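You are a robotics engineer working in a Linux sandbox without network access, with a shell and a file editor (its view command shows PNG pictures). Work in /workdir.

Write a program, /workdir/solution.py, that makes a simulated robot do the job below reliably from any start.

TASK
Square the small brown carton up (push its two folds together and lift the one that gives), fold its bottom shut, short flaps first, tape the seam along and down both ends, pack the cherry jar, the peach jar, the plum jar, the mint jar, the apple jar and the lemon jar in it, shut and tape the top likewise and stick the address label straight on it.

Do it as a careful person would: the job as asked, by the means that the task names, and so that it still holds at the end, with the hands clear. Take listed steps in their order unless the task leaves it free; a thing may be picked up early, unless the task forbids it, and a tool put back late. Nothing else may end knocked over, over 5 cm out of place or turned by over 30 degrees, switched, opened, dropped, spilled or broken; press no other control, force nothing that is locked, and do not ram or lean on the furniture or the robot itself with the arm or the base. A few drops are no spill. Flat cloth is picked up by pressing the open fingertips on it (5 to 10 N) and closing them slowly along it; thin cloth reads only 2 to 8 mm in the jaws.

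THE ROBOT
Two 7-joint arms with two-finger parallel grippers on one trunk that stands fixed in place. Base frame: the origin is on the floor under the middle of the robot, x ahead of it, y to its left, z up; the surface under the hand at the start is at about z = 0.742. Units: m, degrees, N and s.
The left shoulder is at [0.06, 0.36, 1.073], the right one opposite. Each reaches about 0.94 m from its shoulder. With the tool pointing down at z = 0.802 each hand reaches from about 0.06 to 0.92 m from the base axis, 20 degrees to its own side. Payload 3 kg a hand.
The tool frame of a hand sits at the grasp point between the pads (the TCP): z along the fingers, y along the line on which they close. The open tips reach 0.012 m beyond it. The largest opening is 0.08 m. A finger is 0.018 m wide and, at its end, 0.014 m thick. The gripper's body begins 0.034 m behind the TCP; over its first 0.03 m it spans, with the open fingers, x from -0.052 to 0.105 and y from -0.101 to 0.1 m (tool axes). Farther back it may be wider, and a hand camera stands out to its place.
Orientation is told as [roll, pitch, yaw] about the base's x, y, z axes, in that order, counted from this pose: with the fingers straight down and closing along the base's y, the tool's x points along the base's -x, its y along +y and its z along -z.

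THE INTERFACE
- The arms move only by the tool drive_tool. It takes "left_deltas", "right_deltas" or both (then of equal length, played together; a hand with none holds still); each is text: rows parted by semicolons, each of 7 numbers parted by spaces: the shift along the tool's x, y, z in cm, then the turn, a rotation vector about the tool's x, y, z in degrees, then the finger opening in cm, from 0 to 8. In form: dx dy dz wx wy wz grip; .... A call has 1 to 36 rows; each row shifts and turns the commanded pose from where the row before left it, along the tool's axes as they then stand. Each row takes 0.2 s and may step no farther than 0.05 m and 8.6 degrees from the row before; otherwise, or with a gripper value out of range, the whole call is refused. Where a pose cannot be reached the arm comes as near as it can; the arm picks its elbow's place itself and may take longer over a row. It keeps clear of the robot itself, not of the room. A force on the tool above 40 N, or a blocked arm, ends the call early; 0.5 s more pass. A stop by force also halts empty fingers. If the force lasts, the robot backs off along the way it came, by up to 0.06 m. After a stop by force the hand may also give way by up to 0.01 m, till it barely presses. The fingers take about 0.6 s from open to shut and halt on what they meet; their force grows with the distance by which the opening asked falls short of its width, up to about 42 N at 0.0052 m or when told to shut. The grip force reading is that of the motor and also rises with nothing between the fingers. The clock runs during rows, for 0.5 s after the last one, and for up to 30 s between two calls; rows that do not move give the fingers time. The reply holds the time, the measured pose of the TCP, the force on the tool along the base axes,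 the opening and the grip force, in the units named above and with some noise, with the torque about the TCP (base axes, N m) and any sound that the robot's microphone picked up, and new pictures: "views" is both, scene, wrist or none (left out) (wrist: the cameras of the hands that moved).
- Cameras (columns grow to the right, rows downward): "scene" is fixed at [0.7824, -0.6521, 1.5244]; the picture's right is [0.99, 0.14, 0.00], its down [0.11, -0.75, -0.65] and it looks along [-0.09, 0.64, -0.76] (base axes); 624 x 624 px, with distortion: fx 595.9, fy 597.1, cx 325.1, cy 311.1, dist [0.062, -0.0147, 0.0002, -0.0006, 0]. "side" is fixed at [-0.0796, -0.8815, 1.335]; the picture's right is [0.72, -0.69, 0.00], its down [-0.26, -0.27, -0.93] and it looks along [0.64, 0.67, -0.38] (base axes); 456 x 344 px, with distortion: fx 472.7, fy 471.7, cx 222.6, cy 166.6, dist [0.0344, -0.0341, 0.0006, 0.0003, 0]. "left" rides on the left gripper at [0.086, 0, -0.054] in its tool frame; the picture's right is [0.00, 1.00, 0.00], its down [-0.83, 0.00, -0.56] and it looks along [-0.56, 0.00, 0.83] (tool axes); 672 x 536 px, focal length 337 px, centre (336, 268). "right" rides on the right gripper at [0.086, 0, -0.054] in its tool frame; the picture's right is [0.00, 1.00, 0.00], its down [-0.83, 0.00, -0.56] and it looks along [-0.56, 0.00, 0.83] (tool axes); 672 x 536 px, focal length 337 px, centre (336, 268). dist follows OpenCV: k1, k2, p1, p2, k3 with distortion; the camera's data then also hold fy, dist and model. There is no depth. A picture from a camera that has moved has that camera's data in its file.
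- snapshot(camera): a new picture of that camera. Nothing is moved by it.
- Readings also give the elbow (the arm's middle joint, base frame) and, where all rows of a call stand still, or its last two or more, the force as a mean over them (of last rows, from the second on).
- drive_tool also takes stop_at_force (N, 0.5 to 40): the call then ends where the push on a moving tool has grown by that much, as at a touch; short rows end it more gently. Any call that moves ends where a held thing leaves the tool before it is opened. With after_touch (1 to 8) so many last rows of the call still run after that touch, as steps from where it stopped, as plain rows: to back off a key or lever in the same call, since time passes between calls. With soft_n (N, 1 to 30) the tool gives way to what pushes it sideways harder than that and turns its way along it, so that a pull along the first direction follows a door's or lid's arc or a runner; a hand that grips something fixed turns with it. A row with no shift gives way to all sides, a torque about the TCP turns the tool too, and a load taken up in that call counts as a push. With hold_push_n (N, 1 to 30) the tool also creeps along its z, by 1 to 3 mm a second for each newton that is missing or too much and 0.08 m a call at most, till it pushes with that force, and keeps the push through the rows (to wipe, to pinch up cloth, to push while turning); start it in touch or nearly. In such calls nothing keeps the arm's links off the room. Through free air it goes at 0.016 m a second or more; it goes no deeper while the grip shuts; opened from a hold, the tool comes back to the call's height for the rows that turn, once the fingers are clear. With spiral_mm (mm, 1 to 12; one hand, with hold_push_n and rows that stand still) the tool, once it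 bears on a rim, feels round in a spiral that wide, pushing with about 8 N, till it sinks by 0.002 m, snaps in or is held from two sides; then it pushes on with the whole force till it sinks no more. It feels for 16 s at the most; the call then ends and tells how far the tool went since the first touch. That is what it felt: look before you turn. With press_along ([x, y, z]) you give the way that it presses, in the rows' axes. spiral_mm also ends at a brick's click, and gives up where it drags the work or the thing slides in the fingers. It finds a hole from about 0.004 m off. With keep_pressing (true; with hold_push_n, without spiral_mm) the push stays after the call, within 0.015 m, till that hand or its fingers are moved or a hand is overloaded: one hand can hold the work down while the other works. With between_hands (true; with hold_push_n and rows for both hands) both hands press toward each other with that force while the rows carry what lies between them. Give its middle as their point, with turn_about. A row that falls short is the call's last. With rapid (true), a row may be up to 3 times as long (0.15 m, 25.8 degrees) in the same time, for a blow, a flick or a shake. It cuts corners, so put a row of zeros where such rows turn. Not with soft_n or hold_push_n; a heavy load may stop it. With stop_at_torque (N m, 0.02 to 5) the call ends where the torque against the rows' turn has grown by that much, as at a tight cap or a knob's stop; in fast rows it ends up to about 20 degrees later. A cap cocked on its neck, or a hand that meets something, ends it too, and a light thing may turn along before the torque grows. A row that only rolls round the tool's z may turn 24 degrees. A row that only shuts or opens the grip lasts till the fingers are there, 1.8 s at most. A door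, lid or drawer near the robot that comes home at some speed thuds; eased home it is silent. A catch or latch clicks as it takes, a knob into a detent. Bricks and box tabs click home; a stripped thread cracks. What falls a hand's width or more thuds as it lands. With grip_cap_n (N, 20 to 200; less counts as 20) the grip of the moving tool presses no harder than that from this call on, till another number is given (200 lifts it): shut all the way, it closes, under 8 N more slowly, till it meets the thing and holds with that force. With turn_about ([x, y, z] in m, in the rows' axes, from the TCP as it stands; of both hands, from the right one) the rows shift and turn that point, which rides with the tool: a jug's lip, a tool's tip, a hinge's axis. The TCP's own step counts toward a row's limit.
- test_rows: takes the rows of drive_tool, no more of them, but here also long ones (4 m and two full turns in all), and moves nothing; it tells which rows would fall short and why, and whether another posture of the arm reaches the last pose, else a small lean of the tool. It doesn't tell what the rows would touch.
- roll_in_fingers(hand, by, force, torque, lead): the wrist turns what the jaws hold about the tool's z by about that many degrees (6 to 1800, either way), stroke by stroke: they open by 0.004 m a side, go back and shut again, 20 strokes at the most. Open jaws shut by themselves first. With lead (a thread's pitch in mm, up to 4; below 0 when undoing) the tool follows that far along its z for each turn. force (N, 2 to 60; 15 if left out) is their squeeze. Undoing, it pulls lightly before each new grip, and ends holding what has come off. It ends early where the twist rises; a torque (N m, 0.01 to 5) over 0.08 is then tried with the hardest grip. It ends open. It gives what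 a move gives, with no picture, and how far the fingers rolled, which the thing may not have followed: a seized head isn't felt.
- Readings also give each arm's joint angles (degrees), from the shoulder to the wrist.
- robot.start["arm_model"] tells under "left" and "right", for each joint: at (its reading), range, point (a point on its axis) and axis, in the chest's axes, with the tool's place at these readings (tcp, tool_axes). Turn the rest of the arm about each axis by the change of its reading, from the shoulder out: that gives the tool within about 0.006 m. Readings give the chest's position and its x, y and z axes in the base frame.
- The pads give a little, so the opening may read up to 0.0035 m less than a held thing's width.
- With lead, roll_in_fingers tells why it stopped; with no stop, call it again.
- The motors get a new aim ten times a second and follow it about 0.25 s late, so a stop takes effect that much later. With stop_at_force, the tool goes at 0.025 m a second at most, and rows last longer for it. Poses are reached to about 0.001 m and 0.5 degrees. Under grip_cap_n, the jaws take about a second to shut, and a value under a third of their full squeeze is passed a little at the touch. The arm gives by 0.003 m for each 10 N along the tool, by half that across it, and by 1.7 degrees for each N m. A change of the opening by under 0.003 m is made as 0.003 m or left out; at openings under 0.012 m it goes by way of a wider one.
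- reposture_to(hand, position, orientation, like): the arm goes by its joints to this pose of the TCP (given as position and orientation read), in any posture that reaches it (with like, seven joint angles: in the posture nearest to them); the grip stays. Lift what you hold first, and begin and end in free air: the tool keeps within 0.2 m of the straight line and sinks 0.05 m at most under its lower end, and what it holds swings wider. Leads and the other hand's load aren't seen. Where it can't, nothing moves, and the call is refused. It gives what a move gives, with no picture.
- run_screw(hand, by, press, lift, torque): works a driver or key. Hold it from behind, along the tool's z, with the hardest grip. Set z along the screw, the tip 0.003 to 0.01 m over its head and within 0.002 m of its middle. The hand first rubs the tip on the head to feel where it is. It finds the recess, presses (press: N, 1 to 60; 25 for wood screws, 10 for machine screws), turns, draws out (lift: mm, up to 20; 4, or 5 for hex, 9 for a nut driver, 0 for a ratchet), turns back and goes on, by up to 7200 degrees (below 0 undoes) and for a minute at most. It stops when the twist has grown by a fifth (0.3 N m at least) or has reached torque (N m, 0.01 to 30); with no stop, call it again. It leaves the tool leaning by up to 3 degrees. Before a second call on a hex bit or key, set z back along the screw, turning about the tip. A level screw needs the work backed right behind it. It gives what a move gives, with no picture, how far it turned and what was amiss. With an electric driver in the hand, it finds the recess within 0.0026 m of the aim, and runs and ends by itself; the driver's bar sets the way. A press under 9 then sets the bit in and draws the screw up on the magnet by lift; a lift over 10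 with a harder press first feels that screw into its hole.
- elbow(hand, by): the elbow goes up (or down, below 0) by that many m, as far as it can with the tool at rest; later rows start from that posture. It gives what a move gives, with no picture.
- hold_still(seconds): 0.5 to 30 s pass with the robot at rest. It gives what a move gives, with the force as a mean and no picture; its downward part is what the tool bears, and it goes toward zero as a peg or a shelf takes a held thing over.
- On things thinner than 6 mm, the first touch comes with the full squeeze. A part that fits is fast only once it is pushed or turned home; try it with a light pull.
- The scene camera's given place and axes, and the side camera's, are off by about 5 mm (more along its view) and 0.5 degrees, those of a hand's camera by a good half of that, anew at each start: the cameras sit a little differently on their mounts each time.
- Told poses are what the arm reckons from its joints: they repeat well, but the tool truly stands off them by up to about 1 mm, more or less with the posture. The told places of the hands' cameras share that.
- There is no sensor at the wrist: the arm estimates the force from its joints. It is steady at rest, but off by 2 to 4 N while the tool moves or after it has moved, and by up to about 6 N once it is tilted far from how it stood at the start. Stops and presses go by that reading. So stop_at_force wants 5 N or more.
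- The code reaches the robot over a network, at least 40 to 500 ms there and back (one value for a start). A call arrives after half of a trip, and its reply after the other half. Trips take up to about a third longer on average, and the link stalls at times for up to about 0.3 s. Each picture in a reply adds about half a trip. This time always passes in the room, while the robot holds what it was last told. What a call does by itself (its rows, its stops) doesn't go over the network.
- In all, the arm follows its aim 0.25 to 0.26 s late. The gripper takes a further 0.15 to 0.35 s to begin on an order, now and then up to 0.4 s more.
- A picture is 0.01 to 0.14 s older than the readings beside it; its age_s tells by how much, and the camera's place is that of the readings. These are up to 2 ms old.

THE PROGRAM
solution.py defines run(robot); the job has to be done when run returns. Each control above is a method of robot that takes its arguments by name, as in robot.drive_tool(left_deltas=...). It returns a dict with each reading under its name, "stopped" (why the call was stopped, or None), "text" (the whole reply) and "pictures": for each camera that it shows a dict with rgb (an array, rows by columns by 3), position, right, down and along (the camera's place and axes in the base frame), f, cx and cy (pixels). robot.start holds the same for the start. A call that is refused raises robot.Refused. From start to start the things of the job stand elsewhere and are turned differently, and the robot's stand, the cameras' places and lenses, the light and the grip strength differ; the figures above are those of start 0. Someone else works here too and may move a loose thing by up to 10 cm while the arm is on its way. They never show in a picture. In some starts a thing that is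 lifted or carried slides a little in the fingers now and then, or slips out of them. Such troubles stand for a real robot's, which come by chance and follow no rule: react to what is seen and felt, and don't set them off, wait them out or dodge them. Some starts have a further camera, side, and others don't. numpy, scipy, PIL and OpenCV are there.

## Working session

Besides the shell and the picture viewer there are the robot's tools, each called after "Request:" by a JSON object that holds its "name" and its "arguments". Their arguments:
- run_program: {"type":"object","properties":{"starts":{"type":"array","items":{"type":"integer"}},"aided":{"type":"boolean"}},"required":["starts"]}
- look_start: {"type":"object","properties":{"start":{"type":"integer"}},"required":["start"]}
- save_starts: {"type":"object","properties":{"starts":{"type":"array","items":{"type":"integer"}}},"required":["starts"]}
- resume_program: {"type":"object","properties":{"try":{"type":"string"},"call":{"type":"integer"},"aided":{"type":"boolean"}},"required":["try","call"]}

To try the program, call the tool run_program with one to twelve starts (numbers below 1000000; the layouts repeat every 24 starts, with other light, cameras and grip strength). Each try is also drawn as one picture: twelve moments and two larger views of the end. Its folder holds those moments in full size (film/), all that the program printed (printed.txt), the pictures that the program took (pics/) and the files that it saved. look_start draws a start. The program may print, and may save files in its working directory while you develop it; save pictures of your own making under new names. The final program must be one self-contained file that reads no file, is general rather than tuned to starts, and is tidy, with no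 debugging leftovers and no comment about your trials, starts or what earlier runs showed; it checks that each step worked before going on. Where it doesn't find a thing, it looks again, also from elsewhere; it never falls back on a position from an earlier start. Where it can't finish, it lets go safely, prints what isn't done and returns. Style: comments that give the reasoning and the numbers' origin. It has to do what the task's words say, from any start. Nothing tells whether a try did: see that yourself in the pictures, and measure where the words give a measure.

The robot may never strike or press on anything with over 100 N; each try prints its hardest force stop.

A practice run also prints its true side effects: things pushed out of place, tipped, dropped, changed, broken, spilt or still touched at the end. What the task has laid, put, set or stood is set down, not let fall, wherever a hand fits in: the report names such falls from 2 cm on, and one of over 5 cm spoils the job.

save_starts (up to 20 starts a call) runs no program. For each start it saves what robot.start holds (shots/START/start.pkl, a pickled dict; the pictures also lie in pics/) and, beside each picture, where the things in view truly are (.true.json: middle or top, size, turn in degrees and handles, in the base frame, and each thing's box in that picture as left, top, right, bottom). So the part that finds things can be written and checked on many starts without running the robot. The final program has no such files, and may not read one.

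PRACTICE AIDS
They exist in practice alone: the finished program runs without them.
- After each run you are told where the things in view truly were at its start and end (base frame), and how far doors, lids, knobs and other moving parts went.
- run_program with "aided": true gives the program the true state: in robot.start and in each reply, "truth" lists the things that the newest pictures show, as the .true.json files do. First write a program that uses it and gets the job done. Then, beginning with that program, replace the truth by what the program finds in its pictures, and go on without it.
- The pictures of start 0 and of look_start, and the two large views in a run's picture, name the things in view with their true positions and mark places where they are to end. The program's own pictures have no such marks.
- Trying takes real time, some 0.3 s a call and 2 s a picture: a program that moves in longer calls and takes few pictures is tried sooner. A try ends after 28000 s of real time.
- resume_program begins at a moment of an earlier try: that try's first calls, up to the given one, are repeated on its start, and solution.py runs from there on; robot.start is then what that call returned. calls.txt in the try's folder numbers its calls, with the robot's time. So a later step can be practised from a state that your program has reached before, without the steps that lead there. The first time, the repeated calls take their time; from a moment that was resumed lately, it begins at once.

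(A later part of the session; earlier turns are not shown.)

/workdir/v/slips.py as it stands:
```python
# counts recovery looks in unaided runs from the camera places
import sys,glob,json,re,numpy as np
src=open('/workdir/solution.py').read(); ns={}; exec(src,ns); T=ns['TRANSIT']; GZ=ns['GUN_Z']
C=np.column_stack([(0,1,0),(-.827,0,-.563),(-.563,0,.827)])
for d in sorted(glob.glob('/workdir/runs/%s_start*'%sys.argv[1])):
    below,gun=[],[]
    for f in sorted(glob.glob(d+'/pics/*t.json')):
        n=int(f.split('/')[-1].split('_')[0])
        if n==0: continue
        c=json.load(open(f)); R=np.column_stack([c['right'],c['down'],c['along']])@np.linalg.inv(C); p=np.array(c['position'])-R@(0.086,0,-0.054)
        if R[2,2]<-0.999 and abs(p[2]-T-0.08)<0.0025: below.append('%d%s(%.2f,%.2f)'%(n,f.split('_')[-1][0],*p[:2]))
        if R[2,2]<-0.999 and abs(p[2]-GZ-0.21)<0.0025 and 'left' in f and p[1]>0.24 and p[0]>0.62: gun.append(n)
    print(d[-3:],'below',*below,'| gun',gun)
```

Request:
{"name": "run_program", "arguments": {"starts": [235,236,237,238,239,240,241,242,243,244,245,246]}}

```text
start 235: the program ran to its end; ended at 1082 s after 542 calls; force stops 0; side effects: none; picture: runs/124_start235/film.png
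truly, at the start (base frame, m): small brown carton middle [0.659, 0.08, 0.744], turned -93.0 degrees; cherry jar middle [0.656, 0.253, 0.77], turned 75.0 degrees; small brown carton inside top [0.62, 0.082, 0.82], turned -93.0 degrees; peach jar middle [0.755, 0.27, 0.77], turned -137.0 degrees; plum jar middle [0.895, 0.249, 0.77], turned 172.0 degrees; mint jar middle [0.591, -0.202, 0.77], turned -74.0 degrees; apple jar middle [0.689, -0.201, 0.77], turned 47.0 degrees; lemon jar middle [0.779, -0.286, 0.77], turned -161.0 degrees; address label middle [0.892, -0.333, 0.817], turned -64.0 degrees; small brown carton left bottom flap middle [0.581, 0.114, 0.75], turned to 0.0 degrees (shut 90.0, open 0.0); small brown carton left wall middle [0.661, 0.11, 0.75], turned to 2.0 degrees (shut 90.0, open 0.0); small brown carton front bottom flap middle [0.576, 0.085, 0.744], turned to 0.0 degrees (shut 90.0, open 0.0); small brown carton left top flap middle [0.741, 0.105, 0.75], turned to 0.0 degrees (shut 90.0, open 0.0); small brown carton right bottom flap middle [0.569, -0.095, 0.746], turned to -0.0 degrees (shut 90.0, open 0.0); small brown carton back bottom flap middle [0.567, -0.065, 0.753], turned to 0.0 degrees (shut 90.0, open 0.0); small brown carton front top flap middle [0.743, 0.075, 0.744], turned to 0.0 degrees (shut 90.0, open 0.0)
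truly, at the end (base frame, m): small brown carton middle [0.642, -0.042, 0.789], turned -159.0 degrees; cherry jar middle [0.622, 0.005, 0.773], turned 64.0 degrees; small brown carton inside top [0.615, 0.03, 0.75], turned -159.0 degrees; peach jar middle [0.603, 0.056, 0.773], turned -122.0 degrees; plum jar middle [0.641, 0.095, 0.777], turned -134.0 degrees; mint jar middle [0.664, 0.032, 0.777], turned -107.0 degrees; apple jar middle [0.585, -0.034, 0.777], turned -171.0 degrees; lemon jar middle [0.563, 0.027, 0.777], turned 34.0 degrees; address label middle [0.625, -0.001, 0.837], turned -69.0 degrees; small brown carton back top flap middle [0.601, 0.066, 0.835], turned to 90.2 degrees (shut 90.0, open 0.0); small brown carton back wall middle [0.587, 0.102, 0.789], turned to 90.5 degrees (shut 90.0, open 0.0); small brown carton left top flap middle [0.679, 0.054, 0.831], turned to 89.9 degrees (shut 90.0, open 0.0); small brown carton right top flap middle [0.55, 0.006, 0.831], turned to 89.9 degrees (shut 90.0, open 0.0); small brown carton front top flap middle [0.629, -0.006, 0.835], turned to 90.2 degrees (shut 90.0, open 0.0); red tape gun middle [0.812, 0.425, 0.771], turned -11.0 degrees; small brown carton right wall middle [0.515, -0.008, 0.789], turned to 89.6 degrees (shut 90.0, open 0.0)
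truly, parts that move: small brown carton left bottom flap turns from 90 (shut) to 0 (open) degrees: 0 at the start, 0 to 110.6 on the way, 89.7 at the end; small brown carton left wall turns from 90 (shut) to 0 (open) degrees: 2 at the start, 2 to 135 on the way, 89.6 at the end; small brown carton front bottom flap turns from 90 (shut) to 0 (open) degrees: 0 at the start, -150 to 90.3 on the way, 90 at the end; small brown carton left top flap turns from 90 (shut) to 0 (open) degrees: 0 at the start, -1.3 to 103.6 on the way, 89.9 at the end; small brown carton right bottom flap turns from 90 (shut) to 0 (open) degrees: -0 at the start, -0 to 110.2 on the way, 89.7 at the end; small brown carton back bottom flap turns from 90 (shut) to 0 (open) degrees: 0 at the start, -148.4 to 90.3 on the way, 90 at the end; small brown carton front top flap turns from 90 (shut) to 0 (open) degrees: 0 at the start, -148.8 to 90.3 on the way, 90.2 at the end; small brown carton right top flap turns from 90 (shut) to 0 (open) degrees: -0 at the start, -0 to 103.4 on the way, 89.9 at the end
The carton is packed, taped and labelled.

start 236: the program ran to its end; ended at 1065 s after 511 calls; force stops 0; side effects: none; picture: runs/124_start236/film.png
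truly, at the start (base frame, m): small brown carton middle [0.719, 0.081, 0.744], turned -97.0 degrees; cherry jar middle [0.628, 0.261, 0.77], turned 161.0 degrees; small brown carton inside top [0.679, 0.086, 0.82], turned -97.0 degrees; peach jar middle [0.729, 0.295, 0.77], turned -90.0 degrees; plum jar middle [0.823, 0.292, 0.77], turned -84.0 degrees; mint jar middle [0.674, -0.364, 0.77], turned 160.0 degrees; apple jar middle [0.633, -0.207, 0.77], turned 70.0 degrees; lemon jar middle [0.755, -0.215, 0.77], turned -62.0 degrees; address label middle [0.757, -0.335, 0.817], turned -90.0 degrees; small brown carton left bottom flap middle [0.643, 0.121, 0.75], turned to 0.0 degrees (shut 90.0, open 0.0); small brown carton front bottom flap middle [0.636, 0.091, 0.744], turned to 0.0 degrees (shut 90.0, open 0.0); small brown carton right bottom flap middle [0.618, -0.088, 0.746], turned to -0.0 degrees (shut 90.0, open 0.0); small brown carton back bottom flap middle [0.618, -0.058, 0.753], turned to 0.0 degrees (shut 90.0, open 0.0); small brown carton left wall middle [0.722, 0.111, 0.75], turned to 2.0 degrees (shut 90.0, open 0.0); small brown carton right wall middle [0.697, -0.098, 0.746], turned to 2.0 degrees (shut 90.0, open 0.0); small brown carton back wall middle [0.701, -0.068, 0.753], turned to 178.0 degrees (shut 90.0, open 0.0)
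truly, at the end (base frame, m): small brown carton middle [0.639, -0.042, 0.789], turned -160.0 degrees; cherry jar middle [0.62, 0.002, 0.773], turned -167.0 degrees; small brown carton inside top [0.613, 0.03, 0.75], turned -160.0 degrees; plum jar middle [0.64, 0.092, 0.777], turned -58.0 degrees; mint jar middle [0.663, 0.032, 0.777], turned -179.0 degrees; apple jar middle [0.583, -0.034, 0.777], turned -127.0 degrees; lemon jar middle [0.558, 0.027, 0.777], turned 89.0 degrees; address label middle [0.624, -0.001, 0.837], turned -70.0 degrees; small brown carton back top flap middle [0.598, 0.066, 0.835], turned to 90.1 degrees (shut 90.0, open 0.0); small brown carton back wall middle [0.585, 0.102, 0.789], turned to 90.7 degrees (shut 90.0, open 0.0); label feeder middle [0.783, -0.335, 0.779], turned -90.0 degrees; red tape gun middle [0.775, 0.445, 0.771], turned -1.0 degrees; small brown carton left top flap middle [0.676, 0.053, 0.831], turned to 89.8 degrees (shut 90.0, open 0.0); small brown carton right top flap middle [0.547, 0.007, 0.831], turned to 89.8 degrees (shut 90.0, open 0.0); small brown carton front top flap middle [0.626, -0.006, 0.835], turned to 90.2 degrees (shut 90.0, open 0.0)
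truly, parts that move: small brown carton left bottom flap turns from 90 (shut) to 0 (open) degrees: 0 at the start, 0 to 109.7 on the way, 89.7 at the end; small brown carton front bottom flap turns from 90 (shut) to 0 (open) degrees: 0 at the start, -146.7 to 90.3 on the way, 90 at the end; small brown carton right bottom flap turns from 90 (shut) to 0 (open) degrees: -0 at the start, -0 to 110.5 on the way, 89.7 at the end; small brown carton back bottom flap turns from 90 (shut) to 0 (open) degrees: 0 at the start, -152.2 to 90.3 on the way, 90 at the end; small brown carton left wall turns from 90 (shut) to 0 (open) degrees: 2 at the start, 2 to 135 on the way, 89.3 at the end; small brown carton right wall turns from 90 (shut) to 0 (open) degrees: 2 at the start, 2 to 135 on the way, 89.3 at the end; small brown carton back wall turns from 90 (shut) to 0 (open) degrees: 178 at the start, 45 to 178 on the way, 90.7 at the end; small brown carton left top flap turns from 90 (shut) to 0 (open) degrees: 0 at the start, -1.1 to 103.5 on the way, 89.8 at the end
The carton is packed, taped and labelled.

start 237: the program ran to its end; ended at 1181 s after 570 calls; force stops 0; side effects: none; picture: runs/124_start237/film.png
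truly, at the start (base frame, m): small brown carton middle [0.71, 0.195, 0.744], turned -90.0 degrees; cherry jar middle [0.625, 0.345, 0.77], turned -127.0 degrees; small brown carton inside top [0.67, 0.195, 0.82], turned -90.0 degrees; peach jar middle [0.727, 0.365, 0.77], turned -98.0 degrees; plum jar middle [0.809, 0.365, 0.77], turned -91.0 degrees; mint jar middle [0.622, -0.149, 0.77], turned 130.0 degrees; apple jar middle [0.613, -0.232, 0.77], turned 102.0 degrees; lemon jar middle [0.731, -0.11, 0.77], turned 94.0 degrees; address label middle [0.76, -0.245, 0.817], turned -90.0 degrees; small brown carton right bottom flap middle [0.63, 0.015, 0.746], turned to -0.0 degrees (shut 90.0, open 0.0); label feeder middle [0.786, -0.245, 0.779], turned -90.0 degrees; small brown carton back bottom flap middle [0.626, 0.045, 0.753], turned to 0.0 degrees (shut 90.0, open 0.0); small brown carton right wall middle [0.71, 0.015, 0.746], turned to 2.0 degrees (shut 90.0, open 0.0); small brown carton back wall middle [0.71, 0.045, 0.753], turned to 178.0 degrees (shut 90.0, open 0.0); small brown carton right top flap middle [0.79, 0.015, 0.746], turned to -0.0 degrees (shut 90.0, open 0.0); small brown carton back top flap middle [0.794, 0.045, 0.753], turned to 0.0 degrees (shut 90.0, open 0.0)
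truly, at the end (base frame, m): small brown carton middle [0.65, -0.032, 0.789], turned -157.0 degrees; cherry jar middle [0.629, 0.013, 0.773], turned 142.0 degrees; small brown carton inside top [0.62, 0.039, 0.75], turned -157.0 degrees; peach jar middle [0.608, 0.062, 0.773], turned -133.0 degrees; plum jar middle [0.645, 0.106, 0.777], turned -76.0 degrees; mint jar middle [0.668, 0.044, 0.777], turned 16.0 degrees; apple jar middle [0.593, -0.025, 0.777], turned -101.0 degrees; lemon jar middle [0.566, 0.034, 0.777], turned -4.0 degrees; address label middle [0.634, 0.007, 0.837], turned -67.0 degrees; label feeder middle [0.786, -0.245, 0.779], turned -90.0 degrees; red tape gun middle [0.763, 0.497, 0.771], turned 9.0 degrees; small brown carton back wall middle [0.59, 0.11, 0.789], turned to 90.3 degrees (shut 90.0, open 0.0); small brown carton back top flap middle [0.605, 0.074, 0.835], turned to 90.2 degrees (shut 90.0, open 0.0); small brown carton right top flap middle [0.557, 0.012, 0.831], turned to 89.9 degrees (shut 90.0, open 0.0); small brown carton front top flap middle [0.635, 0.003, 0.835], turned to 90.2 degrees (shut 90.0, open 0.0); small brown carton right wall middle [0.522, -0.002, 0.789], turned to 89.7 degrees (shut 90.0, open 0.0)
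truly, parts that move: small brown carton right bottom flap turns from 90 (shut) to 0 (open) degrees: -0 at the start, -0 to 108.4 on the way, 89.7 at the end; small brown carton back bottom flap turns from 90 (shut) to 0 (open) degrees: 0 at the start, -149.1 to 90.3 on the way, 90 at the end; small brown carton right wall turns from 90 (shut) to 0 (open) degrees: 2 at the start, 2 to 135 on the way, 89.7 at the end; small brown carton back wall turns from 90 (shut) to 0 (open) degrees: 178 at the start, 45 to 178 on the way, 90.3 at the end; small brown carton right top flap turns from 90 (shut) to 0 (open) degrees: -0 at the start, -0 to 104.6 on the way, 89.9 at the end; small brown carton back top flap turns from 90 (shut) to 0 (open) degrees: 0 at the start, -149.4 to 90.3 on the way, 90.2 at the end; small brown carton left wall turns from 90 (shut) to 0 (open) degrees: 2 at the start, 2 to 135 on the way, 89.7 at the end; small brown carton left bottom flap turns from 90 (shut) to 0 (open) degrees: 0 at the start, 0 to 109.5 on the way, 89.7 at the end
The carton is packed, taped and labelled.

start 238: the program ran to its end; ended at 992 s after 534 calls; force stops 0; side effects: none; picture: runs/124_start238/film.png
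truly, at the start (base frame, m): small brown carton middle [0.717, 0.096, 0.744], turned -91.0 degrees; cherry jar middle [0.606, 0.252, 0.77], turned -53.0 degrees; small brown carton inside top [0.677, 0.097, 0.82], turned -91.0 degrees; peach jar middle [0.68, 0.242, 0.77], turned -95.0 degrees; plum jar middle [0.764, 0.249, 0.77], turned 76.0 degrees; mint jar middle [0.665, -0.329, 0.77], turned -163.0 degrees; apple jar middle [0.703, -0.209, 0.77], turned -83.0 degrees; lemon jar middle [0.633, -0.226, 0.77], turned -171.0 degrees; address label middle [0.841, -0.287, 0.817], turned -96.0 degrees; small brown carton right bottom flap middle [0.634, -0.082, 0.746], turned to -0.0 degrees (shut 90.0, open 0.0); small brown carton back bottom flap middle [0.63, -0.052, 0.753], turned to 0.0 degrees (shut 90.0, open 0.0); small brown carton left bottom flap middle [0.638, 0.128, 0.75], turned to 0.0 degrees (shut 90.0, open 0.0); small brown carton right wall middle [0.714, -0.084, 0.746], turned to 2.0 degrees (shut 90.0, open 0.0); small brown carton front bottom flap middle [0.633, 0.098, 0.744], turned to 0.0 degrees (shut 90.0, open 0.0); small brown carton back wall middle [0.714, -0.054, 0.753], turned to 178.0 degrees (shut 90.0, open 0.0); small brown carton left wall middle [0.718, 0.126, 0.75], turned to 2.0 degrees (shut 90.0, open 0.0)
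truly, at the end (base frame, m): small brown carton middle [0.639, -0.049, 0.789], turned -160.0 degrees; cherry jar middle [0.623, -0.001, 0.773], turned -27.0 degrees; small brown carton inside top [0.613, 0.023, 0.75], turned -160.0 degrees; peach jar middle [0.604, 0.05, 0.773], turned -110.0 degrees; plum jar middle [0.643, 0.088, 0.777], turned 144.0 degrees; mint jar middle [0.666, 0.027, 0.777], turned -149.0 degrees; apple jar middle [0.586, -0.038, 0.777], turned 99.0 degrees; lemon jar middle [0.564, 0.023, 0.777], turned 61.0 degrees; address label middle [0.625, -0.008, 0.837], turned -70.0 degrees; small brown carton back top flap middle [0.6, 0.059, 0.835], turned to 90.2 degrees (shut 90.0, open 0.0); small brown carton back wall middle [0.587, 0.095, 0.789], turned to 90.2 degrees (shut 90.0, open 0.0); red tape gun middle [0.764, 0.407, 0.771], turned -14.0 degrees; small brown carton left top flap middle [0.677, 0.046, 0.831], turned to 89.8 degrees (shut 90.0, open 0.0); small brown carton front top flap middle [0.626, -0.013, 0.835], turned to 90.2 degrees (shut 90.0, open 0.0); small brown carton right top flap middle [0.548, 0.0, 0.831], turned to 89.8 degrees (shut 90.0, open 0.0); small brown carton right wall middle [0.512, -0.013, 0.789], turned to 89.8 degrees (shut 90.0, open 0.0)
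truly, parts that move: small brown carton right bottom flap turns from 90 (shut) to 0 (open) degrees: -0 at the start, -0 to 109.3 on the way, 89.7 at the end; small brown carton back bottom flap turns from 90 (shut) to 0 (open) degrees: 0 at the start, -150.5 to 90.3 on the way, 90 at the end; small brown carton left bottom flap turns from 90 (shut) to 0 (open) degrees: 0 at the start, 0 to 108.9 on the way, 89.7 at the end; small brown carton right wall turns from 90 (shut) to 0 (open) degrees: 2 at the start, 2 to 135 on the way, 89.8 at the end; small brown carton front bottom flap turns from 90 (shut) to 0 (open) degrees: 0 at the start, -147.8 to 90.3 on the way, 90 at the end; small brown carton back wall turns from 90 (shut) to 0 (open) degrees: 178 at the start, 45 to 178 on the way, 90.2 at the end; small brown carton left wall turns from 90 (shut) to 0 (open) degrees: 2 at the start, 2 to 135 on the way, 89.8 at the end; small brown carton left top flap turns from 90 (shut) to 0 (open) degrees: 0 at the start, -1 to 103.5 on the way, 89.8 at the end
The carton is packed, taped and labelled.

start 239: the program ran to its end; ended at 983 s after 533 calls; force stops 0; side effects: none; picture: runs/124_start239/film.png
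truly, at the start (base frame, m): cherry jar middle [0.607, 0.237, 0.77], turned -176.0 degrees; small brown carton inside top [0.67, 0.095, 0.82], turned -90.0 degrees; peach jar middle [0.727, 0.265, 0.77], turned -98.0 degrees; plum jar middle [0.809, 0.265, 0.77], turned -91.0 degrees; mint jar middle [0.635, -0.288, 0.77], turned -60.0 degrees; apple jar middle [0.727, -0.23, 0.77], turned -77.0 degrees; lemon jar middle [0.809, -0.23, 0.77], turned -100.0 degrees; address label middle [0.76, -0.345, 0.817], turned -90.0 degrees; small brown carton left bottom flap middle [0.63, 0.125, 0.75], turned to 0.0 degrees (shut 90.0, open 0.0); small brown carton left wall middle [0.71, 0.125, 0.75], turned to 2.0 degrees (shut 90.0, open 0.0); small brown carton front bottom flap middle [0.626, 0.095, 0.744], turned to 0.0 degrees (shut 90.0, open 0.0); small brown carton left top flap middle [0.79, 0.125, 0.75], turned to 0.0 degrees (shut 90.0, open 0.0); small brown carton front top flap middle [0.794, 0.095, 0.744], turned to 0.0 degrees (shut 90.0, open 0.0); small brown carton right bottom flap middle [0.63, -0.085, 0.746], turned to -0.0 degrees (shut 90.0, open 0.0); red tape gun middle [0.759, 0.399, 0.771], turned 10.0 degrees; small brown carton back bottom flap middle [0.626, -0.055, 0.753], turned to 0.0 degrees (shut 90.0, open 0.0)
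truly, at the end (base frame, m): small brown carton middle [0.655, -0.044, 0.789], turned -157.0 degrees; cherry jar middle [0.634, 0.002, 0.773], turned -161.0 degrees; small brown carton inside top [0.625, 0.027, 0.75], turned -157.0 degrees; peach jar middle [0.614, 0.052, 0.773], turned -128.0 degrees; plum jar middle [0.649, 0.093, 0.777], turned -55.0 degrees; lemon jar middle [0.572, 0.023, 0.777], turned 48.0 degrees; address label middle [0.639, -0.004, 0.837], turned -67.0 degrees; small brown carton back top flap middle [0.609, 0.062, 0.835], turned to 90.1 degrees (shut 90.0, open 0.0); label feeder middle [0.786, -0.345, 0.779], turned -90.0 degrees; small brown carton back wall middle [0.594, 0.097, 0.789], turned to 90.5 degrees (shut 90.0, open 0.0); red tape gun middle [0.762, 0.397, 0.771], turned 9.0 degrees; small brown carton left top flap middle [0.688, 0.053, 0.831], turned to 89.8 degrees (shut 90.0, open 0.0); small brown carton right top flap middle [0.561, 0.0, 0.831], turned to 89.8 degrees (shut 90.0, open 0.0); small brown carton front top flap middle [0.64, -0.009, 0.835], turned to 90.2 degrees (shut 90.0, open 0.0); small brown carton right wall middle [0.526, -0.015, 0.789], turned to 89.5 degrees (shut 90.0, open 0.0)
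truly, parts that move: small brown carton left bottom flap turns from 90 (shut) to 0 (open) degrees: 0 at the start, 0 to 108.8 on the way, 89.7 at the end; small brown carton left wall turns from 90 (shut) to 0 (open) degrees: 2 at the start, 2 to 135 on the way, 89.5 at the end; small brown carton front bottom flap turns from 90 (shut) to 0 (open) degrees: 0 at the start, -148.8 to 90.3 on the way, 90 at the end; small brown carton left top flap turns from 90 (shut) to 0 (open) degrees: 0 at the start, -0.9 to 103.4 on the way, 89.8 at the end; small brown carton front top flap turns from 90 (shut) to 0 (open) degrees: 0 at the start, -147.8 to 90.3 on the way, 90.2 at the end; small brown carton right bottom flap turns from 90 (shut) to 0 (open) degrees: -0 at the start, -0 to 110.1 on the way, 89.7 at the end; small brown carton back bottom flap turns from 90 (shut) to 0 (open) degrees: 0 at the start, -149 to 90.3 on the way, 90 at the end; small brown carton right wall turns from 90 (shut) to 0 (open) degrees: 2 at the start, 2 to 135 on the way, 89.5 at the end
The carton is packed, taped and labelled.

start 240: the program ran to its end; ended at 1003 s after 544 calls; force stops 0; side effects: none; picture: runs/124_start240/film.png
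truly, at the start (base frame, m): small brown carton middle [0.71, 0.045, 0.744], turned -90.0 degrees; cherry jar middle [0.645, 0.215, 0.77], turned -105.0 degrees; small brown carton inside top [0.67, 0.045, 0.82], turned -90.0 degrees; peach jar middle [0.736, 0.18, 0.77], turned -87.0 degrees; plum jar middle [0.809, 0.215, 0.77], turned -91.0 degrees; mint jar middle [0.636, -0.4, 0.77], turned -87.0 degrees; apple jar middle [0.667, -0.257, 0.77], turned -166.0 degrees; lemon jar middle [0.897, -0.303, 0.77], turned -11.0 degrees; address label middle [0.76, -0.395, 0.817], turned -90.0 degrees; small brown carton right bottom flap middle [0.63, -0.135, 0.746], turned to -0.0 degrees (shut 90.0, open 0.0); small brown carton back bottom flap middle [0.626, -0.105, 0.753], turned to 0.0 degrees (shut 90.0, open 0.0); small brown carton left bottom flap middle [0.63, 0.075, 0.75], turned to 0.0 degrees (shut 90.0, open 0.0); small brown carton front bottom flap middle [0.626, 0.045, 0.744], turned to 0.0 degrees (shut 90.0, open 0.0); small brown carton left wall middle [0.71, 0.075, 0.75], turned to 2.0 degrees (shut 90.0, open 0.0); small brown carton right wall middle [0.71, -0.136, 0.746], turned to 2.0 degrees (shut 90.0, open 0.0); small brown carton back wall middle [0.71, -0.105, 0.753], turned to 178.0 degrees (shut 90.0, open 0.0)
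truly, at the end (base frame, m): small brown carton middle [0.641, -0.045, 0.789], turned -159.0 degrees; cherry jar middle [0.623, 0.002, 0.773], turned -83.0 degrees; peach jar middle [0.604, 0.052, 0.773], turned -101.0 degrees; plum jar middle [0.643, 0.09, 0.777], turned 33.0 degrees; mint jar middle [0.666, 0.029, 0.777], turned -61.0 degrees; apple jar middle [0.588, -0.037, 0.777], turned 10.0 degrees; lemon jar middle [0.565, 0.024, 0.777], turned -87.0 degrees; address label middle [0.627, -0.007, 0.837], turned -70.0 degrees; small brown carton back top flap middle [0.6, 0.063, 0.835], turned to 90.1 degrees (shut 90.0, open 0.0); small brown carton back wall middle [0.587, 0.099, 0.789], turned to 90.0 degrees (shut 90.0, open 0.0); small brown carton left top flap middle [0.678, 0.051, 0.831], turned to 89.8 degrees (shut 90.0, open 0.0); label feeder middle [0.786, -0.395, 0.779], turned -90.0 degrees; small brown carton right top flap middle [0.549, 0.002, 0.831], turned to 89.8 degrees (shut 90.0, open 0.0); red tape gun middle [0.77, 0.346, 0.771], turned 9.0 degrees; small brown carton front top flap middle [0.627, -0.009, 0.835], turned to 90.1 degrees (shut 90.0, open 0.0); small brown carton left wall middle [0.714, 0.064, 0.789], turned to 90.0 degrees (shut 90.0, open 0.0)
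truly, parts that move: small brown carton right bottom flap turns from 90 (shut) to 0 (open) degrees: -0 at the start, -0 to 108.4 on the way, 89.7 at the end; small brown carton back bottom flap turns from 90 (shut) to 0 (open) degrees: 0 at the start, -149.6 to 90.3 on the way, 90 at the end; small brown carton left bottom flap turns from 90 (shut) to 0 (open) degrees: 0 at the start, 0 to 107 on the way, 89.7 at the end; small brown carton front bottom flap turns from 90 (shut) to 0 (open) degrees: 0 at the start, -148 to 90.3 on the way, 90 at the end; small brown carton left wall turns from 90 (shut) to 0 (open) degrees: 2 at the start, 2 to 135 on the way, 90 at the end; small brown carton right wall turns from 90 (shut) to 0 (open) degrees: 2 at the start, 2 to 135 on the way, 90 at the end; small brown carton back wall turns from 90 (shut) to 0 (open) degrees: 178 at the start, 45 to 178 on the way, 90 at the end; small brown carton left top flap turns from 90 (shut) to 0 (open) degrees: 0 at the start, -1.3 to 102.1 on the way, 89.8 at the end
The carton is packed, taped and labelled.

start 241: the program ran to its end; ended at 1038 s after 539 calls; force stops 0; side effects: none; picture: runs/124_start241/film.png
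truly, at the start (base frame, m): small brown carton middle [0.642, 0.169, 0.744], turned -77.0 degrees; cherry jar middle [0.625, 0.363, 0.77], turned -122.0 degrees; small brown carton inside top [0.603, 0.16, 0.82], turned -77.0 degrees; peach jar middle [0.72, 0.382, 0.77], turned -5.0 degrees; plum jar middle [0.796, 0.363, 0.77], turned 80.0 degrees; mint jar middle [0.663, -0.207, 0.77], turned -48.0 degrees; apple jar middle [0.765, -0.108, 0.77], turned 106.0 degrees; lemon jar middle [0.9, -0.147, 0.77], turned 32.0 degrees; address label middle [0.76, -0.245, 0.817], turned -90.0 degrees; small brown carton right bottom flap middle [0.606, -0.024, 0.746], turned to -0.0 degrees (shut 90.0, open 0.0); small brown carton back bottom flap middle [0.595, 0.004, 0.753], turned to 0.0 degrees (shut 90.0, open 0.0); small brown carton right wall middle [0.683, -0.006, 0.746], turned to 2.0 degrees (shut 90.0, open 0.0); small brown carton back wall middle [0.676, 0.023, 0.753], turned to 178.0 degrees (shut 90.0, open 0.0); small brown carton left bottom flap middle [0.557, 0.18, 0.75], turned to 0.0 degrees (shut 90.0, open 0.0); label feeder middle [0.786, -0.245, 0.779], turned -90.0 degrees; small brown carton front bottom flap middle [0.56, 0.15, 0.744], turned to 0.0 degrees (shut 90.0, open 0.0)
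truly, at the end (base frame, m): small brown carton middle [0.636, -0.036, 0.789], turned -159.0 degrees; cherry jar middle [0.616, 0.01, 0.773], turned 177.0 degrees; small brown carton inside top [0.608, 0.035, 0.75], turned -159.0 degrees; peach jar middle [0.597, 0.061, 0.773], turned -14.0 degrees; plum jar middle [0.636, 0.1, 0.777], turned 100.0 degrees; mint jar middle [0.658, 0.039, 0.777], turned -4.0 degrees; apple jar middle [0.577, -0.028, 0.777], turned -148.0 degrees; lemon jar middle [0.553, 0.032, 0.777], turned -7.0 degrees; address label middle [0.623, 0.004, 0.837], turned -69.0 degrees; label feeder middle [0.786, -0.245, 0.779], turned -90.0 degrees; small brown carton back wall middle [0.58, 0.107, 0.789], turned to 90.5 degrees (shut 90.0, open 0.0); small brown carton back top flap middle [0.593, 0.071, 0.835], turned to 90.2 degrees (shut 90.0, open 0.0); small brown carton front top flap middle [0.622, -0.001, 0.835], turned to 90.2 degrees (shut 90.0, open 0.0); small brown carton right top flap middle [0.544, 0.011, 0.831], turned to 89.9 degrees (shut 90.0, open 0.0); red tape gun middle [0.803, 0.511, 0.771], turned 7.0 degrees; small brown carton right wall middle [0.508, -0.003, 0.789], turned to 89.5 degrees (shut 90.0, open 0.0)
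truly, parts that move: small brown carton right bottom flap turns from 90 (shut) to 0 (open) degrees: -0 at the start, -0 to 109.6 on the way, 89.7 at the end; small brown carton back bottom flap turns from 90 (shut) to 0 (open) degrees: 0 at the start, -150.9 to 90.3 on the way, 90 at the end; small brown carton right wall turns from 90 (shut) to 0 (open) degrees: 2 at the start, 2 to 135 on the way, 89.5 at the end; small brown carton back wall turns from 90 (shut) to 0 (open) degrees: 178 at the start, 45 to 178 on the way, 90.5 at the end; small brown carton left bottom flap turns from 90 (shut) to 0 (open) degrees: 0 at the start, 0 to 109.1 on the way, 89.7 at the end; small brown carton front bottom flap turns from 90 (shut) to 0 (open) degrees: 0 at the start, -146.9 to 90.3 on the way, 90 at the end; small brown carton left top flap turns from 90 (shut) to 0 (open) degrees: 0 at the start, -1.2 to 103 on the way, 89.9 at the end; small brown carton left wall turns from 90 (shut) to 0 (open) degrees: 2 at the start, 2 to 135 on the way, 89.5 at the end
The carton is packed, taped and labelled.

start 242: the program ran to its end; ended at 1081 s after 537 calls; force stops 0; side effects: none; picture: runs/124_start242/film.png
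truly, at the start (base frame, m): small brown carton middle [0.644, 0.107, 0.744], turned -89.0 degrees; cherry jar middle [0.597, 0.315, 0.77], turned 15.0 degrees; small brown carton inside top [0.604, 0.107, 0.82], turned -89.0 degrees; peach jar middle [0.686, 0.281, 0.77], turned -89.0 degrees; plum jar middle [0.786, 0.284, 0.77], turned -80.0 degrees; mint jar middle [0.66, -0.287, 0.77], turned -102.0 degrees; apple jar middle [0.563, -0.226, 0.77], turned 66.0 degrees; lemon jar middle [0.804, -0.218, 0.77], turned -120.0 degrees; address label middle [0.769, -0.336, 0.817], turned -98.0 degrees; small brown carton left bottom flap middle [0.563, 0.136, 0.75], turned to 0.0 degrees (shut 90.0, open 0.0); small brown carton left wall middle [0.643, 0.137, 0.75], turned to 2.0 degrees (shut 90.0, open 0.0); small brown carton front bottom flap middle [0.56, 0.106, 0.744], turned to 0.0 degrees (shut 90.0, open 0.0); small brown carton left top flap middle [0.723, 0.139, 0.75], turned to 0.0 degrees (shut 90.0, open 0.0); small brown carton front top flap middle [0.728, 0.109, 0.744], turned to 0.0 degrees (shut 90.0, open 0.0); small brown carton right bottom flap middle [0.567, -0.074, 0.746], turned to -0.0 degrees (shut 90.0, open 0.0); small brown carton right wall middle [0.647, -0.073, 0.746], turned to 2.0 degrees (shut 90.0, open 0.0)
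truly, at the end (base frame, m): small brown carton middle [0.637, -0.047, 0.789], turned -160.0 degrees; small brown carton inside top [0.611, 0.026, 0.75], turned -160.0 degrees; plum jar middle [0.64, 0.088, 0.777], turned 43.0 degrees; mint jar middle [0.663, 0.027, 0.777], turned -89.0 degrees; apple jar middle [0.578, -0.041, 0.777], turned -125.0 degrees; lemon jar middle [0.557, 0.02, 0.777], turned 46.0 degrees; address label middle [0.628, -0.005, 0.837], turned -70.0 degrees; small brown carton back top flap middle [0.597, 0.062, 0.835], turned to 90.1 degrees (shut 90.0, open 0.0); small brown carton back wall middle [0.584, 0.098, 0.789], turned to 90.1 degrees (shut 90.0, open 0.0); label feeder middle [0.795, -0.339, 0.779], turned -99.0 degrees; small brown carton left top flap middle [0.675, 0.049, 0.831], turned to 89.8 degrees (shut 90.0, open 0.0); small brown carton front top flap middle [0.624, -0.011, 0.835], turned to 90.2 degrees (shut 90.0, open 0.0); small brown carton right top flap middle [0.546, 0.002, 0.831], turned to 89.8 degrees (shut 90.0, open 0.0); red tape gun middle [0.812, 0.434, 0.771], turned 0.0 degrees; small brown carton right wall middle [0.51, -0.011, 0.789], turned to 89.9 degrees (shut 90.0, open 0.0)
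truly, parts that move: small brown carton left bottom flap turns from 90 (shut) to 0 (open) degrees: 0 at the start, 0 to 109.5 on the way, 89.7 at the end; small brown carton left wall turns from 90 (shut) to 0 (open) degrees: 2 at the start, 2 to 135 on the way, 89.9 at the end; small brown carton front bottom flap turns from 90 (shut) to 0 (open) degrees: 0 at the start, -148.1 to 90.3 on the way, 90 at the end; small brown carton left top flap turns from 90 (shut) to 0 (open) degrees: 0 at the start, -1.3 to 102.7 on the way, 89.8 at the end; small brown carton front top flap turns from 90 (shut) to 0 (open) degrees: 0 at the start, -148.6 to 90.3 on the way, 90.2 at the end; small brown carton right bottom flap turns from 90 (shut) to 0 (open) degrees: -0 at the start, -0 to 109.8 on the way, 89.7 at the end; small brown carton right wall turns from 90 (shut) to 0 (open) degrees: 2 at the start, 2 to 135 on the way, 89.9 at the end; small brown carton right top flap turns from 90 (shut) to 0 (open) degrees: -0 at the start, -0 to 104.5 on the way, 89.8 at the end
The carton is packed, taped and labelled.

start 243: the program ran to its end; ended at 1050 s after 525 calls; force stops 0; side effects: none; picture: runs/124_start243/film.png
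truly, at the start (base frame, m): small brown carton middle [0.699, 0.082, 0.744], turned -97.0 degrees; cherry jar middle [0.6, 0.291, 0.77], turned -119.0 degrees; small brown carton inside top [0.659, 0.087, 0.82], turned -97.0 degrees; peach jar middle [0.722, 0.243, 0.77], turned -94.0 degrees; plum jar middle [0.849, 0.288, 0.77], turned -115.0 degrees; mint jar middle [0.641, -0.232, 0.77], turned 66.0 degrees; apple jar middle [0.932, -0.306, 0.77], turned -37.0 degrees; lemon jar middle [0.775, -0.238, 0.77], turned 177.0 degrees; address label middle [0.731, -0.343, 0.817], turned -95.0 degrees; small brown carton left bottom flap middle [0.623, 0.122, 0.75], turned to 0.0 degrees (shut 90.0, open 0.0); label feeder middle [0.757, -0.346, 0.779], turned -95.0 degrees; small brown carton left wall middle [0.703, 0.112, 0.75], turned to 2.0 degrees (shut 90.0, open 0.0); small brown carton front bottom flap middle [0.616, 0.093, 0.744], turned to 0.0 degrees (shut 90.0, open 0.0); small brown carton left top flap middle [0.782, 0.102, 0.75], turned to 0.0 degrees (shut 90.0, open 0.0); small brown carton right bottom flap middle [0.596, -0.086, 0.746], turned to -0.0 degrees (shut 90.0, open 0.0); small brown carton front top flap middle [0.782, 0.071, 0.744], turned to 0.0 degrees (shut 90.0, open 0.0)
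truly, at the end (base frame, m): small brown carton middle [0.638, -0.044, 0.789], turned -160.0 degrees; cherry jar middle [0.623, 0.002, 0.773], turned -108.0 degrees; small brown carton inside top [0.611, 0.028, 0.75], turned -160.0 degrees; peach jar middle [0.604, 0.052, 0.773], turned -81.0 degrees; plum jar middle [0.64, 0.092, 0.777], turned -83.0 degrees; apple jar middle [0.585, -0.035, 0.777], turned -71.0 degrees; address label middle [0.623, -0.003, 0.837], turned -70.0 degrees; label feeder middle [0.757, -0.346, 0.779], turned -95.0 degrees; small brown carton back top flap middle [0.598, 0.064, 0.835], turned to 90.2 degrees (shut 90.0, open 0.0); small brown carton back wall middle [0.585, 0.1, 0.789], turned to 90.1 degrees (shut 90.0, open 0.0); small brown carton left top flap middle [0.676, 0.052, 0.831], turned to 89.9 degrees (shut 90.0, open 0.0); small brown carton front top flap middle [0.624, -0.008, 0.835], turned to 90.2 degrees (shut 90.0, open 0.0); small brown carton right top flap middle [0.547, 0.005, 0.831], turned to 89.9 degrees (shut 90.0, open 0.0); small brown carton right wall middle [0.511, -0.008, 0.789], turned to 89.9 degrees (shut 90.0, open 0.0)
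truly, parts that move: small brown carton left bottom flap turns from 90 (shut) to 0 (open) degrees: 0 at the start, 0 to 109.4 on the way, 89.7 at the end; small brown carton left wall turns from 90 (shut) to 0 (open) degrees: 2 at the start, 2 to 135 on the way, 89.9 at the end; small brown carton front bottom flap turns from 90 (shut) to 0 (open) degrees: 0 at the start, -149.1 to 90.3 on the way, 90 at the end; small brown carton left top flap turns from 90 (shut) to 0 (open) degrees: 0 at the start, -1 to 103.5 on the way, 89.9 at the end; small brown carton right bottom flap turns from 90 (shut) to 0 (open) degrees: -0 at the start, -0 to 109.8 on the way, 89.7 at the end; small brown carton front top flap turns from 90 (shut) to 0 (open) degrees: 0 at the start, -148.9 to 90.3 on the way, 90.2 at the end; small brown carton right top flap turns from 90 (shut) to 0 (open) degrees: -0 at the start, -0 to 102.8 on the way, 89.9 at the end; small brown carton right wall turns from 90 (shut) to 0 (open) degrees: 2 at the start, 2 to 135 on the way, 89.9 at the end
The carton is packed, taped and labelled.

start 244: the program ran to its end; ended at 1135 s after 540 calls; force stops 0; side effects: none; picture: runs/124_start244/film.png
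truly, at the start (base frame, m): small brown carton middle [0.721, 0.116, 0.744], turned -90.0 degrees; cherry jar middle [0.621, 0.315, 0.77], turned 120.0 degrees; small brown carton inside top [0.682, 0.116, 0.82], turned -90.0 degrees; peach jar middle [0.725, 0.323, 0.77], turned -114.0 degrees; plum jar middle [0.802, 0.328, 0.77], turned -101.0 degrees; mint jar middle [0.758, -0.18, 0.77], turned -51.0 degrees; apple jar middle [0.653, -0.295, 0.77], turned 51.0 degrees; lemon jar middle [0.601, -0.168, 0.77], turned -74.0 degrees; address label middle [0.873, -0.242, 0.817], turned -92.0 degrees; small brown carton left bottom flap middle [0.641, 0.145, 0.75], turned to 0.0 degrees (shut 90.0, open 0.0); small brown carton front bottom flap middle [0.638, 0.115, 0.744], turned to 0.0 degrees (shut 90.0, open 0.0); small brown carton left wall middle [0.721, 0.146, 0.75], turned to 2.0 degrees (shut 90.0, open 0.0); small brown carton right bottom flap middle [0.643, -0.065, 0.746], turned to -0.0 degrees (shut 90.0, open 0.0); small brown carton back bottom flap middle [0.639, -0.035, 0.753], turned to 0.0 degrees (shut 90.0, open 0.0); small brown carton right wall middle [0.723, -0.064, 0.746], turned to 2.0 degrees (shut 90.0, open 0.0); small brown carton left top flap middle [0.801, 0.147, 0.75], turned to 0.0 degrees (shut 90.0, open 0.0)
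truly, at the end (base frame, m): small brown carton middle [0.634, -0.049, 0.789], turned -160.0 degrees; cherry jar middle [0.616, -0.001, 0.773], turned 3.0 degrees; small brown carton inside top [0.608, 0.023, 0.75], turned -160.0 degrees; peach jar middle [0.598, 0.049, 0.773], turned -141.0 degrees; plum jar middle [0.638, 0.09, 0.777], turned -82.0 degrees; mint jar middle [0.66, 0.028, 0.777], turned -38.0 degrees; apple jar middle [0.577, -0.037, 0.777], turned -116.0 degrees; lemon jar middle [0.556, 0.024, 0.777], turned 75.0 degrees; address label middle [0.619, -0.008, 0.837], turned -70.0 degrees; small brown carton back wall middle [0.582, 0.096, 0.789], turned to 90.2 degrees (shut 90.0, open 0.0); small brown carton back top flap middle [0.595, 0.06, 0.835], turned to 90.2 degrees (shut 90.0, open 0.0); small brown carton front top flap middle [0.621, -0.013, 0.835], turned to 90.2 degrees (shut 90.0, open 0.0); small brown carton right top flap middle [0.543, 0.0, 0.831], turned to 89.9 degrees (shut 90.0, open 0.0); small brown carton right wall middle [0.507, -0.013, 0.789], turned to 89.8 degrees (shut 90.0, open 0.0); red tape gun middle [0.824, 0.458, 0.771], turned -11.0 degrees
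truly, parts that move: small brown carton left bottom flap turns from 90 (shut) to 0 (open) degrees: 0 at the start, 0 to 108.8 on the way, 89.7 at the end; small brown carton front bottom flap turns from 90 (shut) to 0 (open) degrees: 0 at the start, -148.7 to 90.3 on the way, 90 at the end; small brown carton left wall turns from 90 (shut) to 0 (open) degrees: 2 at the start, 2 to 135 on the way, 89.8 at the end; small brown carton right bottom flap turns from 90 (shut) to 0 (open) degrees: -0 at the start, -0 to 110 on the way, 89.7 at the end; small brown carton back bottom flap turns from 90 (shut) to 0 (open) degrees: 0 at the start, -149.7 to 90.3 on the way, 90 at the end; small brown carton right wall turns from 90 (shut) to 0 (open) degrees: 2 at the start, 2 to 135 on the way, 89.8 at the end; small brown carton left top flap turns from 90 (shut) to 0 (open) degrees: 0 at the start, -1 to 102.6 on the way, 89.9 at the end; small brown carton back wall turns from 90 (shut) to 0 (open) degrees: 178 at the start, 45 to 178 on the way, 90.2 at the end
The carton is packed, taped and labelled.

start 245: the program ran to its end; ended at 1023 s after 535 calls; force stops 0; side effects: none; picture: runs/124_start245/film.png
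truly, at the start (base frame, m): small brown carton middle [0.67, 0.028, 0.744], turned -77.0 degrees; cherry jar middle [0.714, 0.182, 0.77], turned 10.0 degrees; small brown carton inside top [0.632, 0.019, 0.82], turned -77.0 degrees; peach jar middle [0.63, 0.229, 0.77], turned 66.0 degrees; plum jar middle [0.86, 0.209, 0.77], turned -73.0 degrees; mint jar middle [0.627, -0.344, 0.77], turned -48.0 degrees; apple jar middle [0.711, -0.26, 0.77], turned -56.0 degrees; lemon jar middle [0.79, -0.292, 0.77], turned -173.0 degrees; address label middle [0.783, -0.393, 0.817], turned -91.0 degrees; small brown carton left wall middle [0.664, 0.057, 0.75], turned to 2.0 degrees (shut 90.0, open 0.0); small brown carton left top flap middle [0.742, 0.075, 0.75], turned to 0.0 degrees (shut 90.0, open 0.0); small brown carton left bottom flap middle [0.586, 0.04, 0.75], turned to 0.0 degrees (shut 90.0, open 0.0); small brown carton front top flap middle [0.752, 0.046, 0.744], turned to 0.0 degrees (shut 90.0, open 0.0); small brown carton front bottom flap middle [0.588, 0.01, 0.744], turned to 0.0 degrees (shut 90.0, open 0.0); small brown carton back bottom flap middle [0.621, -0.137, 0.753], turned to 0.0 degrees (shut 90.0, open 0.0); small brown carton right bottom flap middle [0.632, -0.165, 0.746], turned to -0.0 degrees (shut 90.0, open 0.0)
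truly, at the end (base frame, m): small brown carton middle [0.656, -0.045, 0.789], turned -157.0 degrees; plum jar middle [0.653, 0.091, 0.777], turned -78.0 degrees; mint jar middle [0.677, 0.03, 0.777], turned -56.0 degrees; apple jar middle [0.604, -0.039, 0.777], turned -172.0 degrees; lemon jar middle [0.577, 0.02, 0.777], turned -43.0 degrees; address label middle [0.639, -0.006, 0.837], turned -66.0 degrees; small brown carton back top flap middle [0.61, 0.061, 0.835], turned to 90.2 degrees (shut 90.0, open 0.0); small brown carton back wall middle [0.595, 0.096, 0.789], turned to 90.6 degrees (shut 90.0, open 0.0); small brown carton left top flap middle [0.689, 0.052, 0.831], turned to 89.9 degrees (shut 90.0, open 0.0); small brown carton right top flap middle [0.562, -0.001, 0.831], turned to 89.9 degrees (shut 90.0, open 0.0); label feeder middle [0.809, -0.394, 0.779], turned -91.0 degrees; small brown carton front top flap middle [0.641, -0.01, 0.835], turned to 90.2 degrees (shut 90.0, open 0.0); small brown carton back bottom flap middle [0.61, 0.061, 0.744], turned to 90.0 degrees (shut 90.0, open 0.0); small brown carton left wall middle [0.724, 0.068, 0.789], turned to 89.4 degrees (shut 90.0, open 0.0); small brown carton right wall middle [0.527, -0.016, 0.789], turned to 89.4 degrees (shut 90.0, open 0.0)
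truly, parts that move: small brown carton left wall turns from 90 (shut) to 0 (open) degrees: 2 at the start, 2 to 135 on the way, 89.4 at the end; small brown carton left top flap turns from 90 (shut) to 0 (open) degrees: 0 at the start, -1.3 to 103.6 on the way, 89.9 at the end; small brown carton left bottom flap turns from 90 (shut) to 0 (open) degrees: 0 at the start, 0 to 110.2 on the way, 89.7 at the end; small brown carton front top flap turns from 90 (shut) to 0 (open) degrees: 0 at the start, -149.1 to 90.3 on the way, 90.2 at the end; small brown carton front bottom flap turns from 90 (shut) to 0 (open) degrees: 0 at the start, -150.1 to 90.3 on the way, 90 at the end; small brown carton back bottom flap turns from 90 (shut) to 0 (open) degrees: 0 at the start, -149.5 to 90.3 on the way, 90 at the end; small brown carton right bottom flap turns from 90 (shut) to 0 (open) degrees: -0 at the start, -0 to 109.5 on the way, 89.7 at the end; small brown carton right wall turns from 90 (shut) to 0 (open) degrees: 2 at the start, 2 to 135 on the way, 89.4 at the end
The carton is packed, taped and labelled.

start 246: the program ran to its end; ended at 980 s after 525 calls; force stops 0; side effects: none; picture: runs/124_start246/film.png
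truly, at the start (base frame, m): small brown carton middle [0.641, 0.176, 0.744], turned -75.0 degrees; cherry jar middle [0.636, 0.386, 0.77], turned -150.0 degrees; small brown carton inside top [0.602, 0.166, 0.82], turned -75.0 degrees; peach jar middle [0.712, 0.37, 0.77], turned 165.0 degrees; plum jar middle [0.844, 0.391, 0.77], turned -76.0 degrees; mint jar middle [0.88, -0.158, 0.77], turned 85.0 degrees; apple jar middle [0.773, -0.122, 0.77], turned -103.0 degrees; lemon jar middle [0.632, -0.213, 0.77], turned -64.0 degrees; address label middle [0.737, -0.234, 0.817], turned -83.0 degrees; label feeder middle [0.762, -0.231, 0.779], turned -83.0 degrees; small brown carton right bottom flap middle [0.61, -0.018, 0.746], turned to -0.0 degrees (shut 90.0, open 0.0); small brown carton back bottom flap middle [0.598, 0.01, 0.753], turned to 0.0 degrees (shut 90.0, open 0.0); small brown carton left wall middle [0.633, 0.205, 0.75], turned to 2.0 degrees (shut 90.0, open 0.0); small brown carton right wall middle [0.687, 0.002, 0.746], turned to 2.0 degrees (shut 90.0, open 0.0); small brown carton left bottom flap middle [0.556, 0.185, 0.75], turned to 0.0 degrees (shut 90.0, open 0.0); small brown carton left top flap middle [0.71, 0.226, 0.75], turned to 0.0 degrees (shut 90.0, open 0.0)
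truly, at the end (base frame, m): small brown carton middle [0.642, -0.025, 0.789], turned -159.0 degrees; cherry jar middle [0.623, 0.022, 0.773], turned 178.0 degrees; small brown carton inside top [0.614, 0.047, 0.75], turned -159.0 degrees; peach jar middle [0.604, 0.073, 0.773], turned 134.0 degrees; plum jar middle [0.643, 0.109, 0.777], turned -58.0 degrees; mint jar middle [0.666, 0.049, 0.777], turned 8.0 degrees; apple jar middle [0.585, -0.017, 0.777], turned -6.0 degrees; lemon jar middle [0.563, 0.045, 0.777], turned 160.0 degrees; address label middle [0.626, 0.016, 0.837], turned -69.0 degrees; label feeder middle [0.763, -0.231, 0.779], turned -83.0 degrees; small brown carton back wall middle [0.587, 0.119, 0.789], turned to 90.1 degrees (shut 90.0, open 0.0); small brown carton back top flap middle [0.601, 0.083, 0.835], turned to 90.2 degrees (shut 90.0, open 0.0); red tape gun middle [0.772, 0.545, 0.771], turned 8.0 degrees; small brown carton right top flap middle [0.55, 0.023, 0.831], turned to 89.9 degrees (shut 90.0, open 0.0); small brown carton front top flap middle [0.628, 0.011, 0.835], turned to 90.2 degrees (shut 90.0, open 0.0); small brown carton right wall middle [0.514, 0.009, 0.789], turned to 89.9 degrees (shut 90.0, open 0.0)
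truly, parts that move: small brown carton right bottom flap turns from 90 (shut) to 0 (open) degrees: -0 at the start, -0 to 110.4 on the way, 89.7 at the end; small brown carton back bottom flap turns from 90 (shut) to 0 (open) degrees: 0 at the start, -149.8 to 90.3 on the way, 90 at the end; small brown carton left wall turns from 90 (shut) to 0 (open) degrees: 2 at the start, 2 to 135 on the way, 89.9 at the end; small brown carton right wall turns from 90 (shut) to 0 (open) degrees: 2 at the start, 2 to 135 on the way, 89.9 at the end; small brown carton left bottom flap turns from 90 (shut) to 0 (open) degrees: 0 at the start, 0 to 109 on the way, 89.7 at the end; small brown carton left top flap turns from 90 (shut) to 0 (open) degrees: 0 at the start, -1.3 to 103.5 on the way, 89.9 at the end; small brown carton front top flap turns from 90 (shut) to 0 (open) degrees: 0 at the start, -148.6 to 90.3 on the way, 90.2 at the end; small brown carton back wall turns from 90 (shut) to 0 (open) degrees: 178 at the start, 45 to 178 on the way, 90.1 at the end
The carton is packed, taped and labelled.
```

```bash
cd /workdir; cmp solution.py final_123_ok.py && cmp solution.py runs/124_start246/solution.py && echo same; grep -n -E "open\(|pickle|truth|DEV|start [0-9]|TODO" solution.py; python3 v/slips.py 124; python3 - <<'E'
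from PIL import Image
import glob
out=Image.new('RGB',(4*300,3*240))
for k,s in enumerate(range(235,247)):
    fs=sorted(glob.glob(f'/workdir/runs/124_start{s}/pics/*_right.png'))
    m=Image.open(fs[-1]).convert('RGB').resize((300,240)); out.paste(m,(k%4*300,k//4*240))
out.save('/workdir/v/m.png')
E
```

```text
same
235 below 339l(0.59,0.31) 341l(0.59,0.32) | gun [217, 220, 487, 490]
236 below | gun [184, 186, 449, 451]
237 below 62l(0.60,0.44) 64l(0.60,0.44) | gun [144, 160, 240, 243, 513, 515]
238 below | gun [209, 212, 473, 475]
239 below | gun [200, 202, 473, 475]
240 below | gun [218, 221, 483, 486]
241 below | gun [127, 144, 227, 229, 484, 486]
242 below | gun [207, 209, 481, 483]
243 below | gun [202, 205, 464, 466]
244 below | gun [218, 220, 484, 486]
245 below | gun [220, 222, 480, 482]
246 below | gun [103, 120, 205, 207, 466, 468]
```

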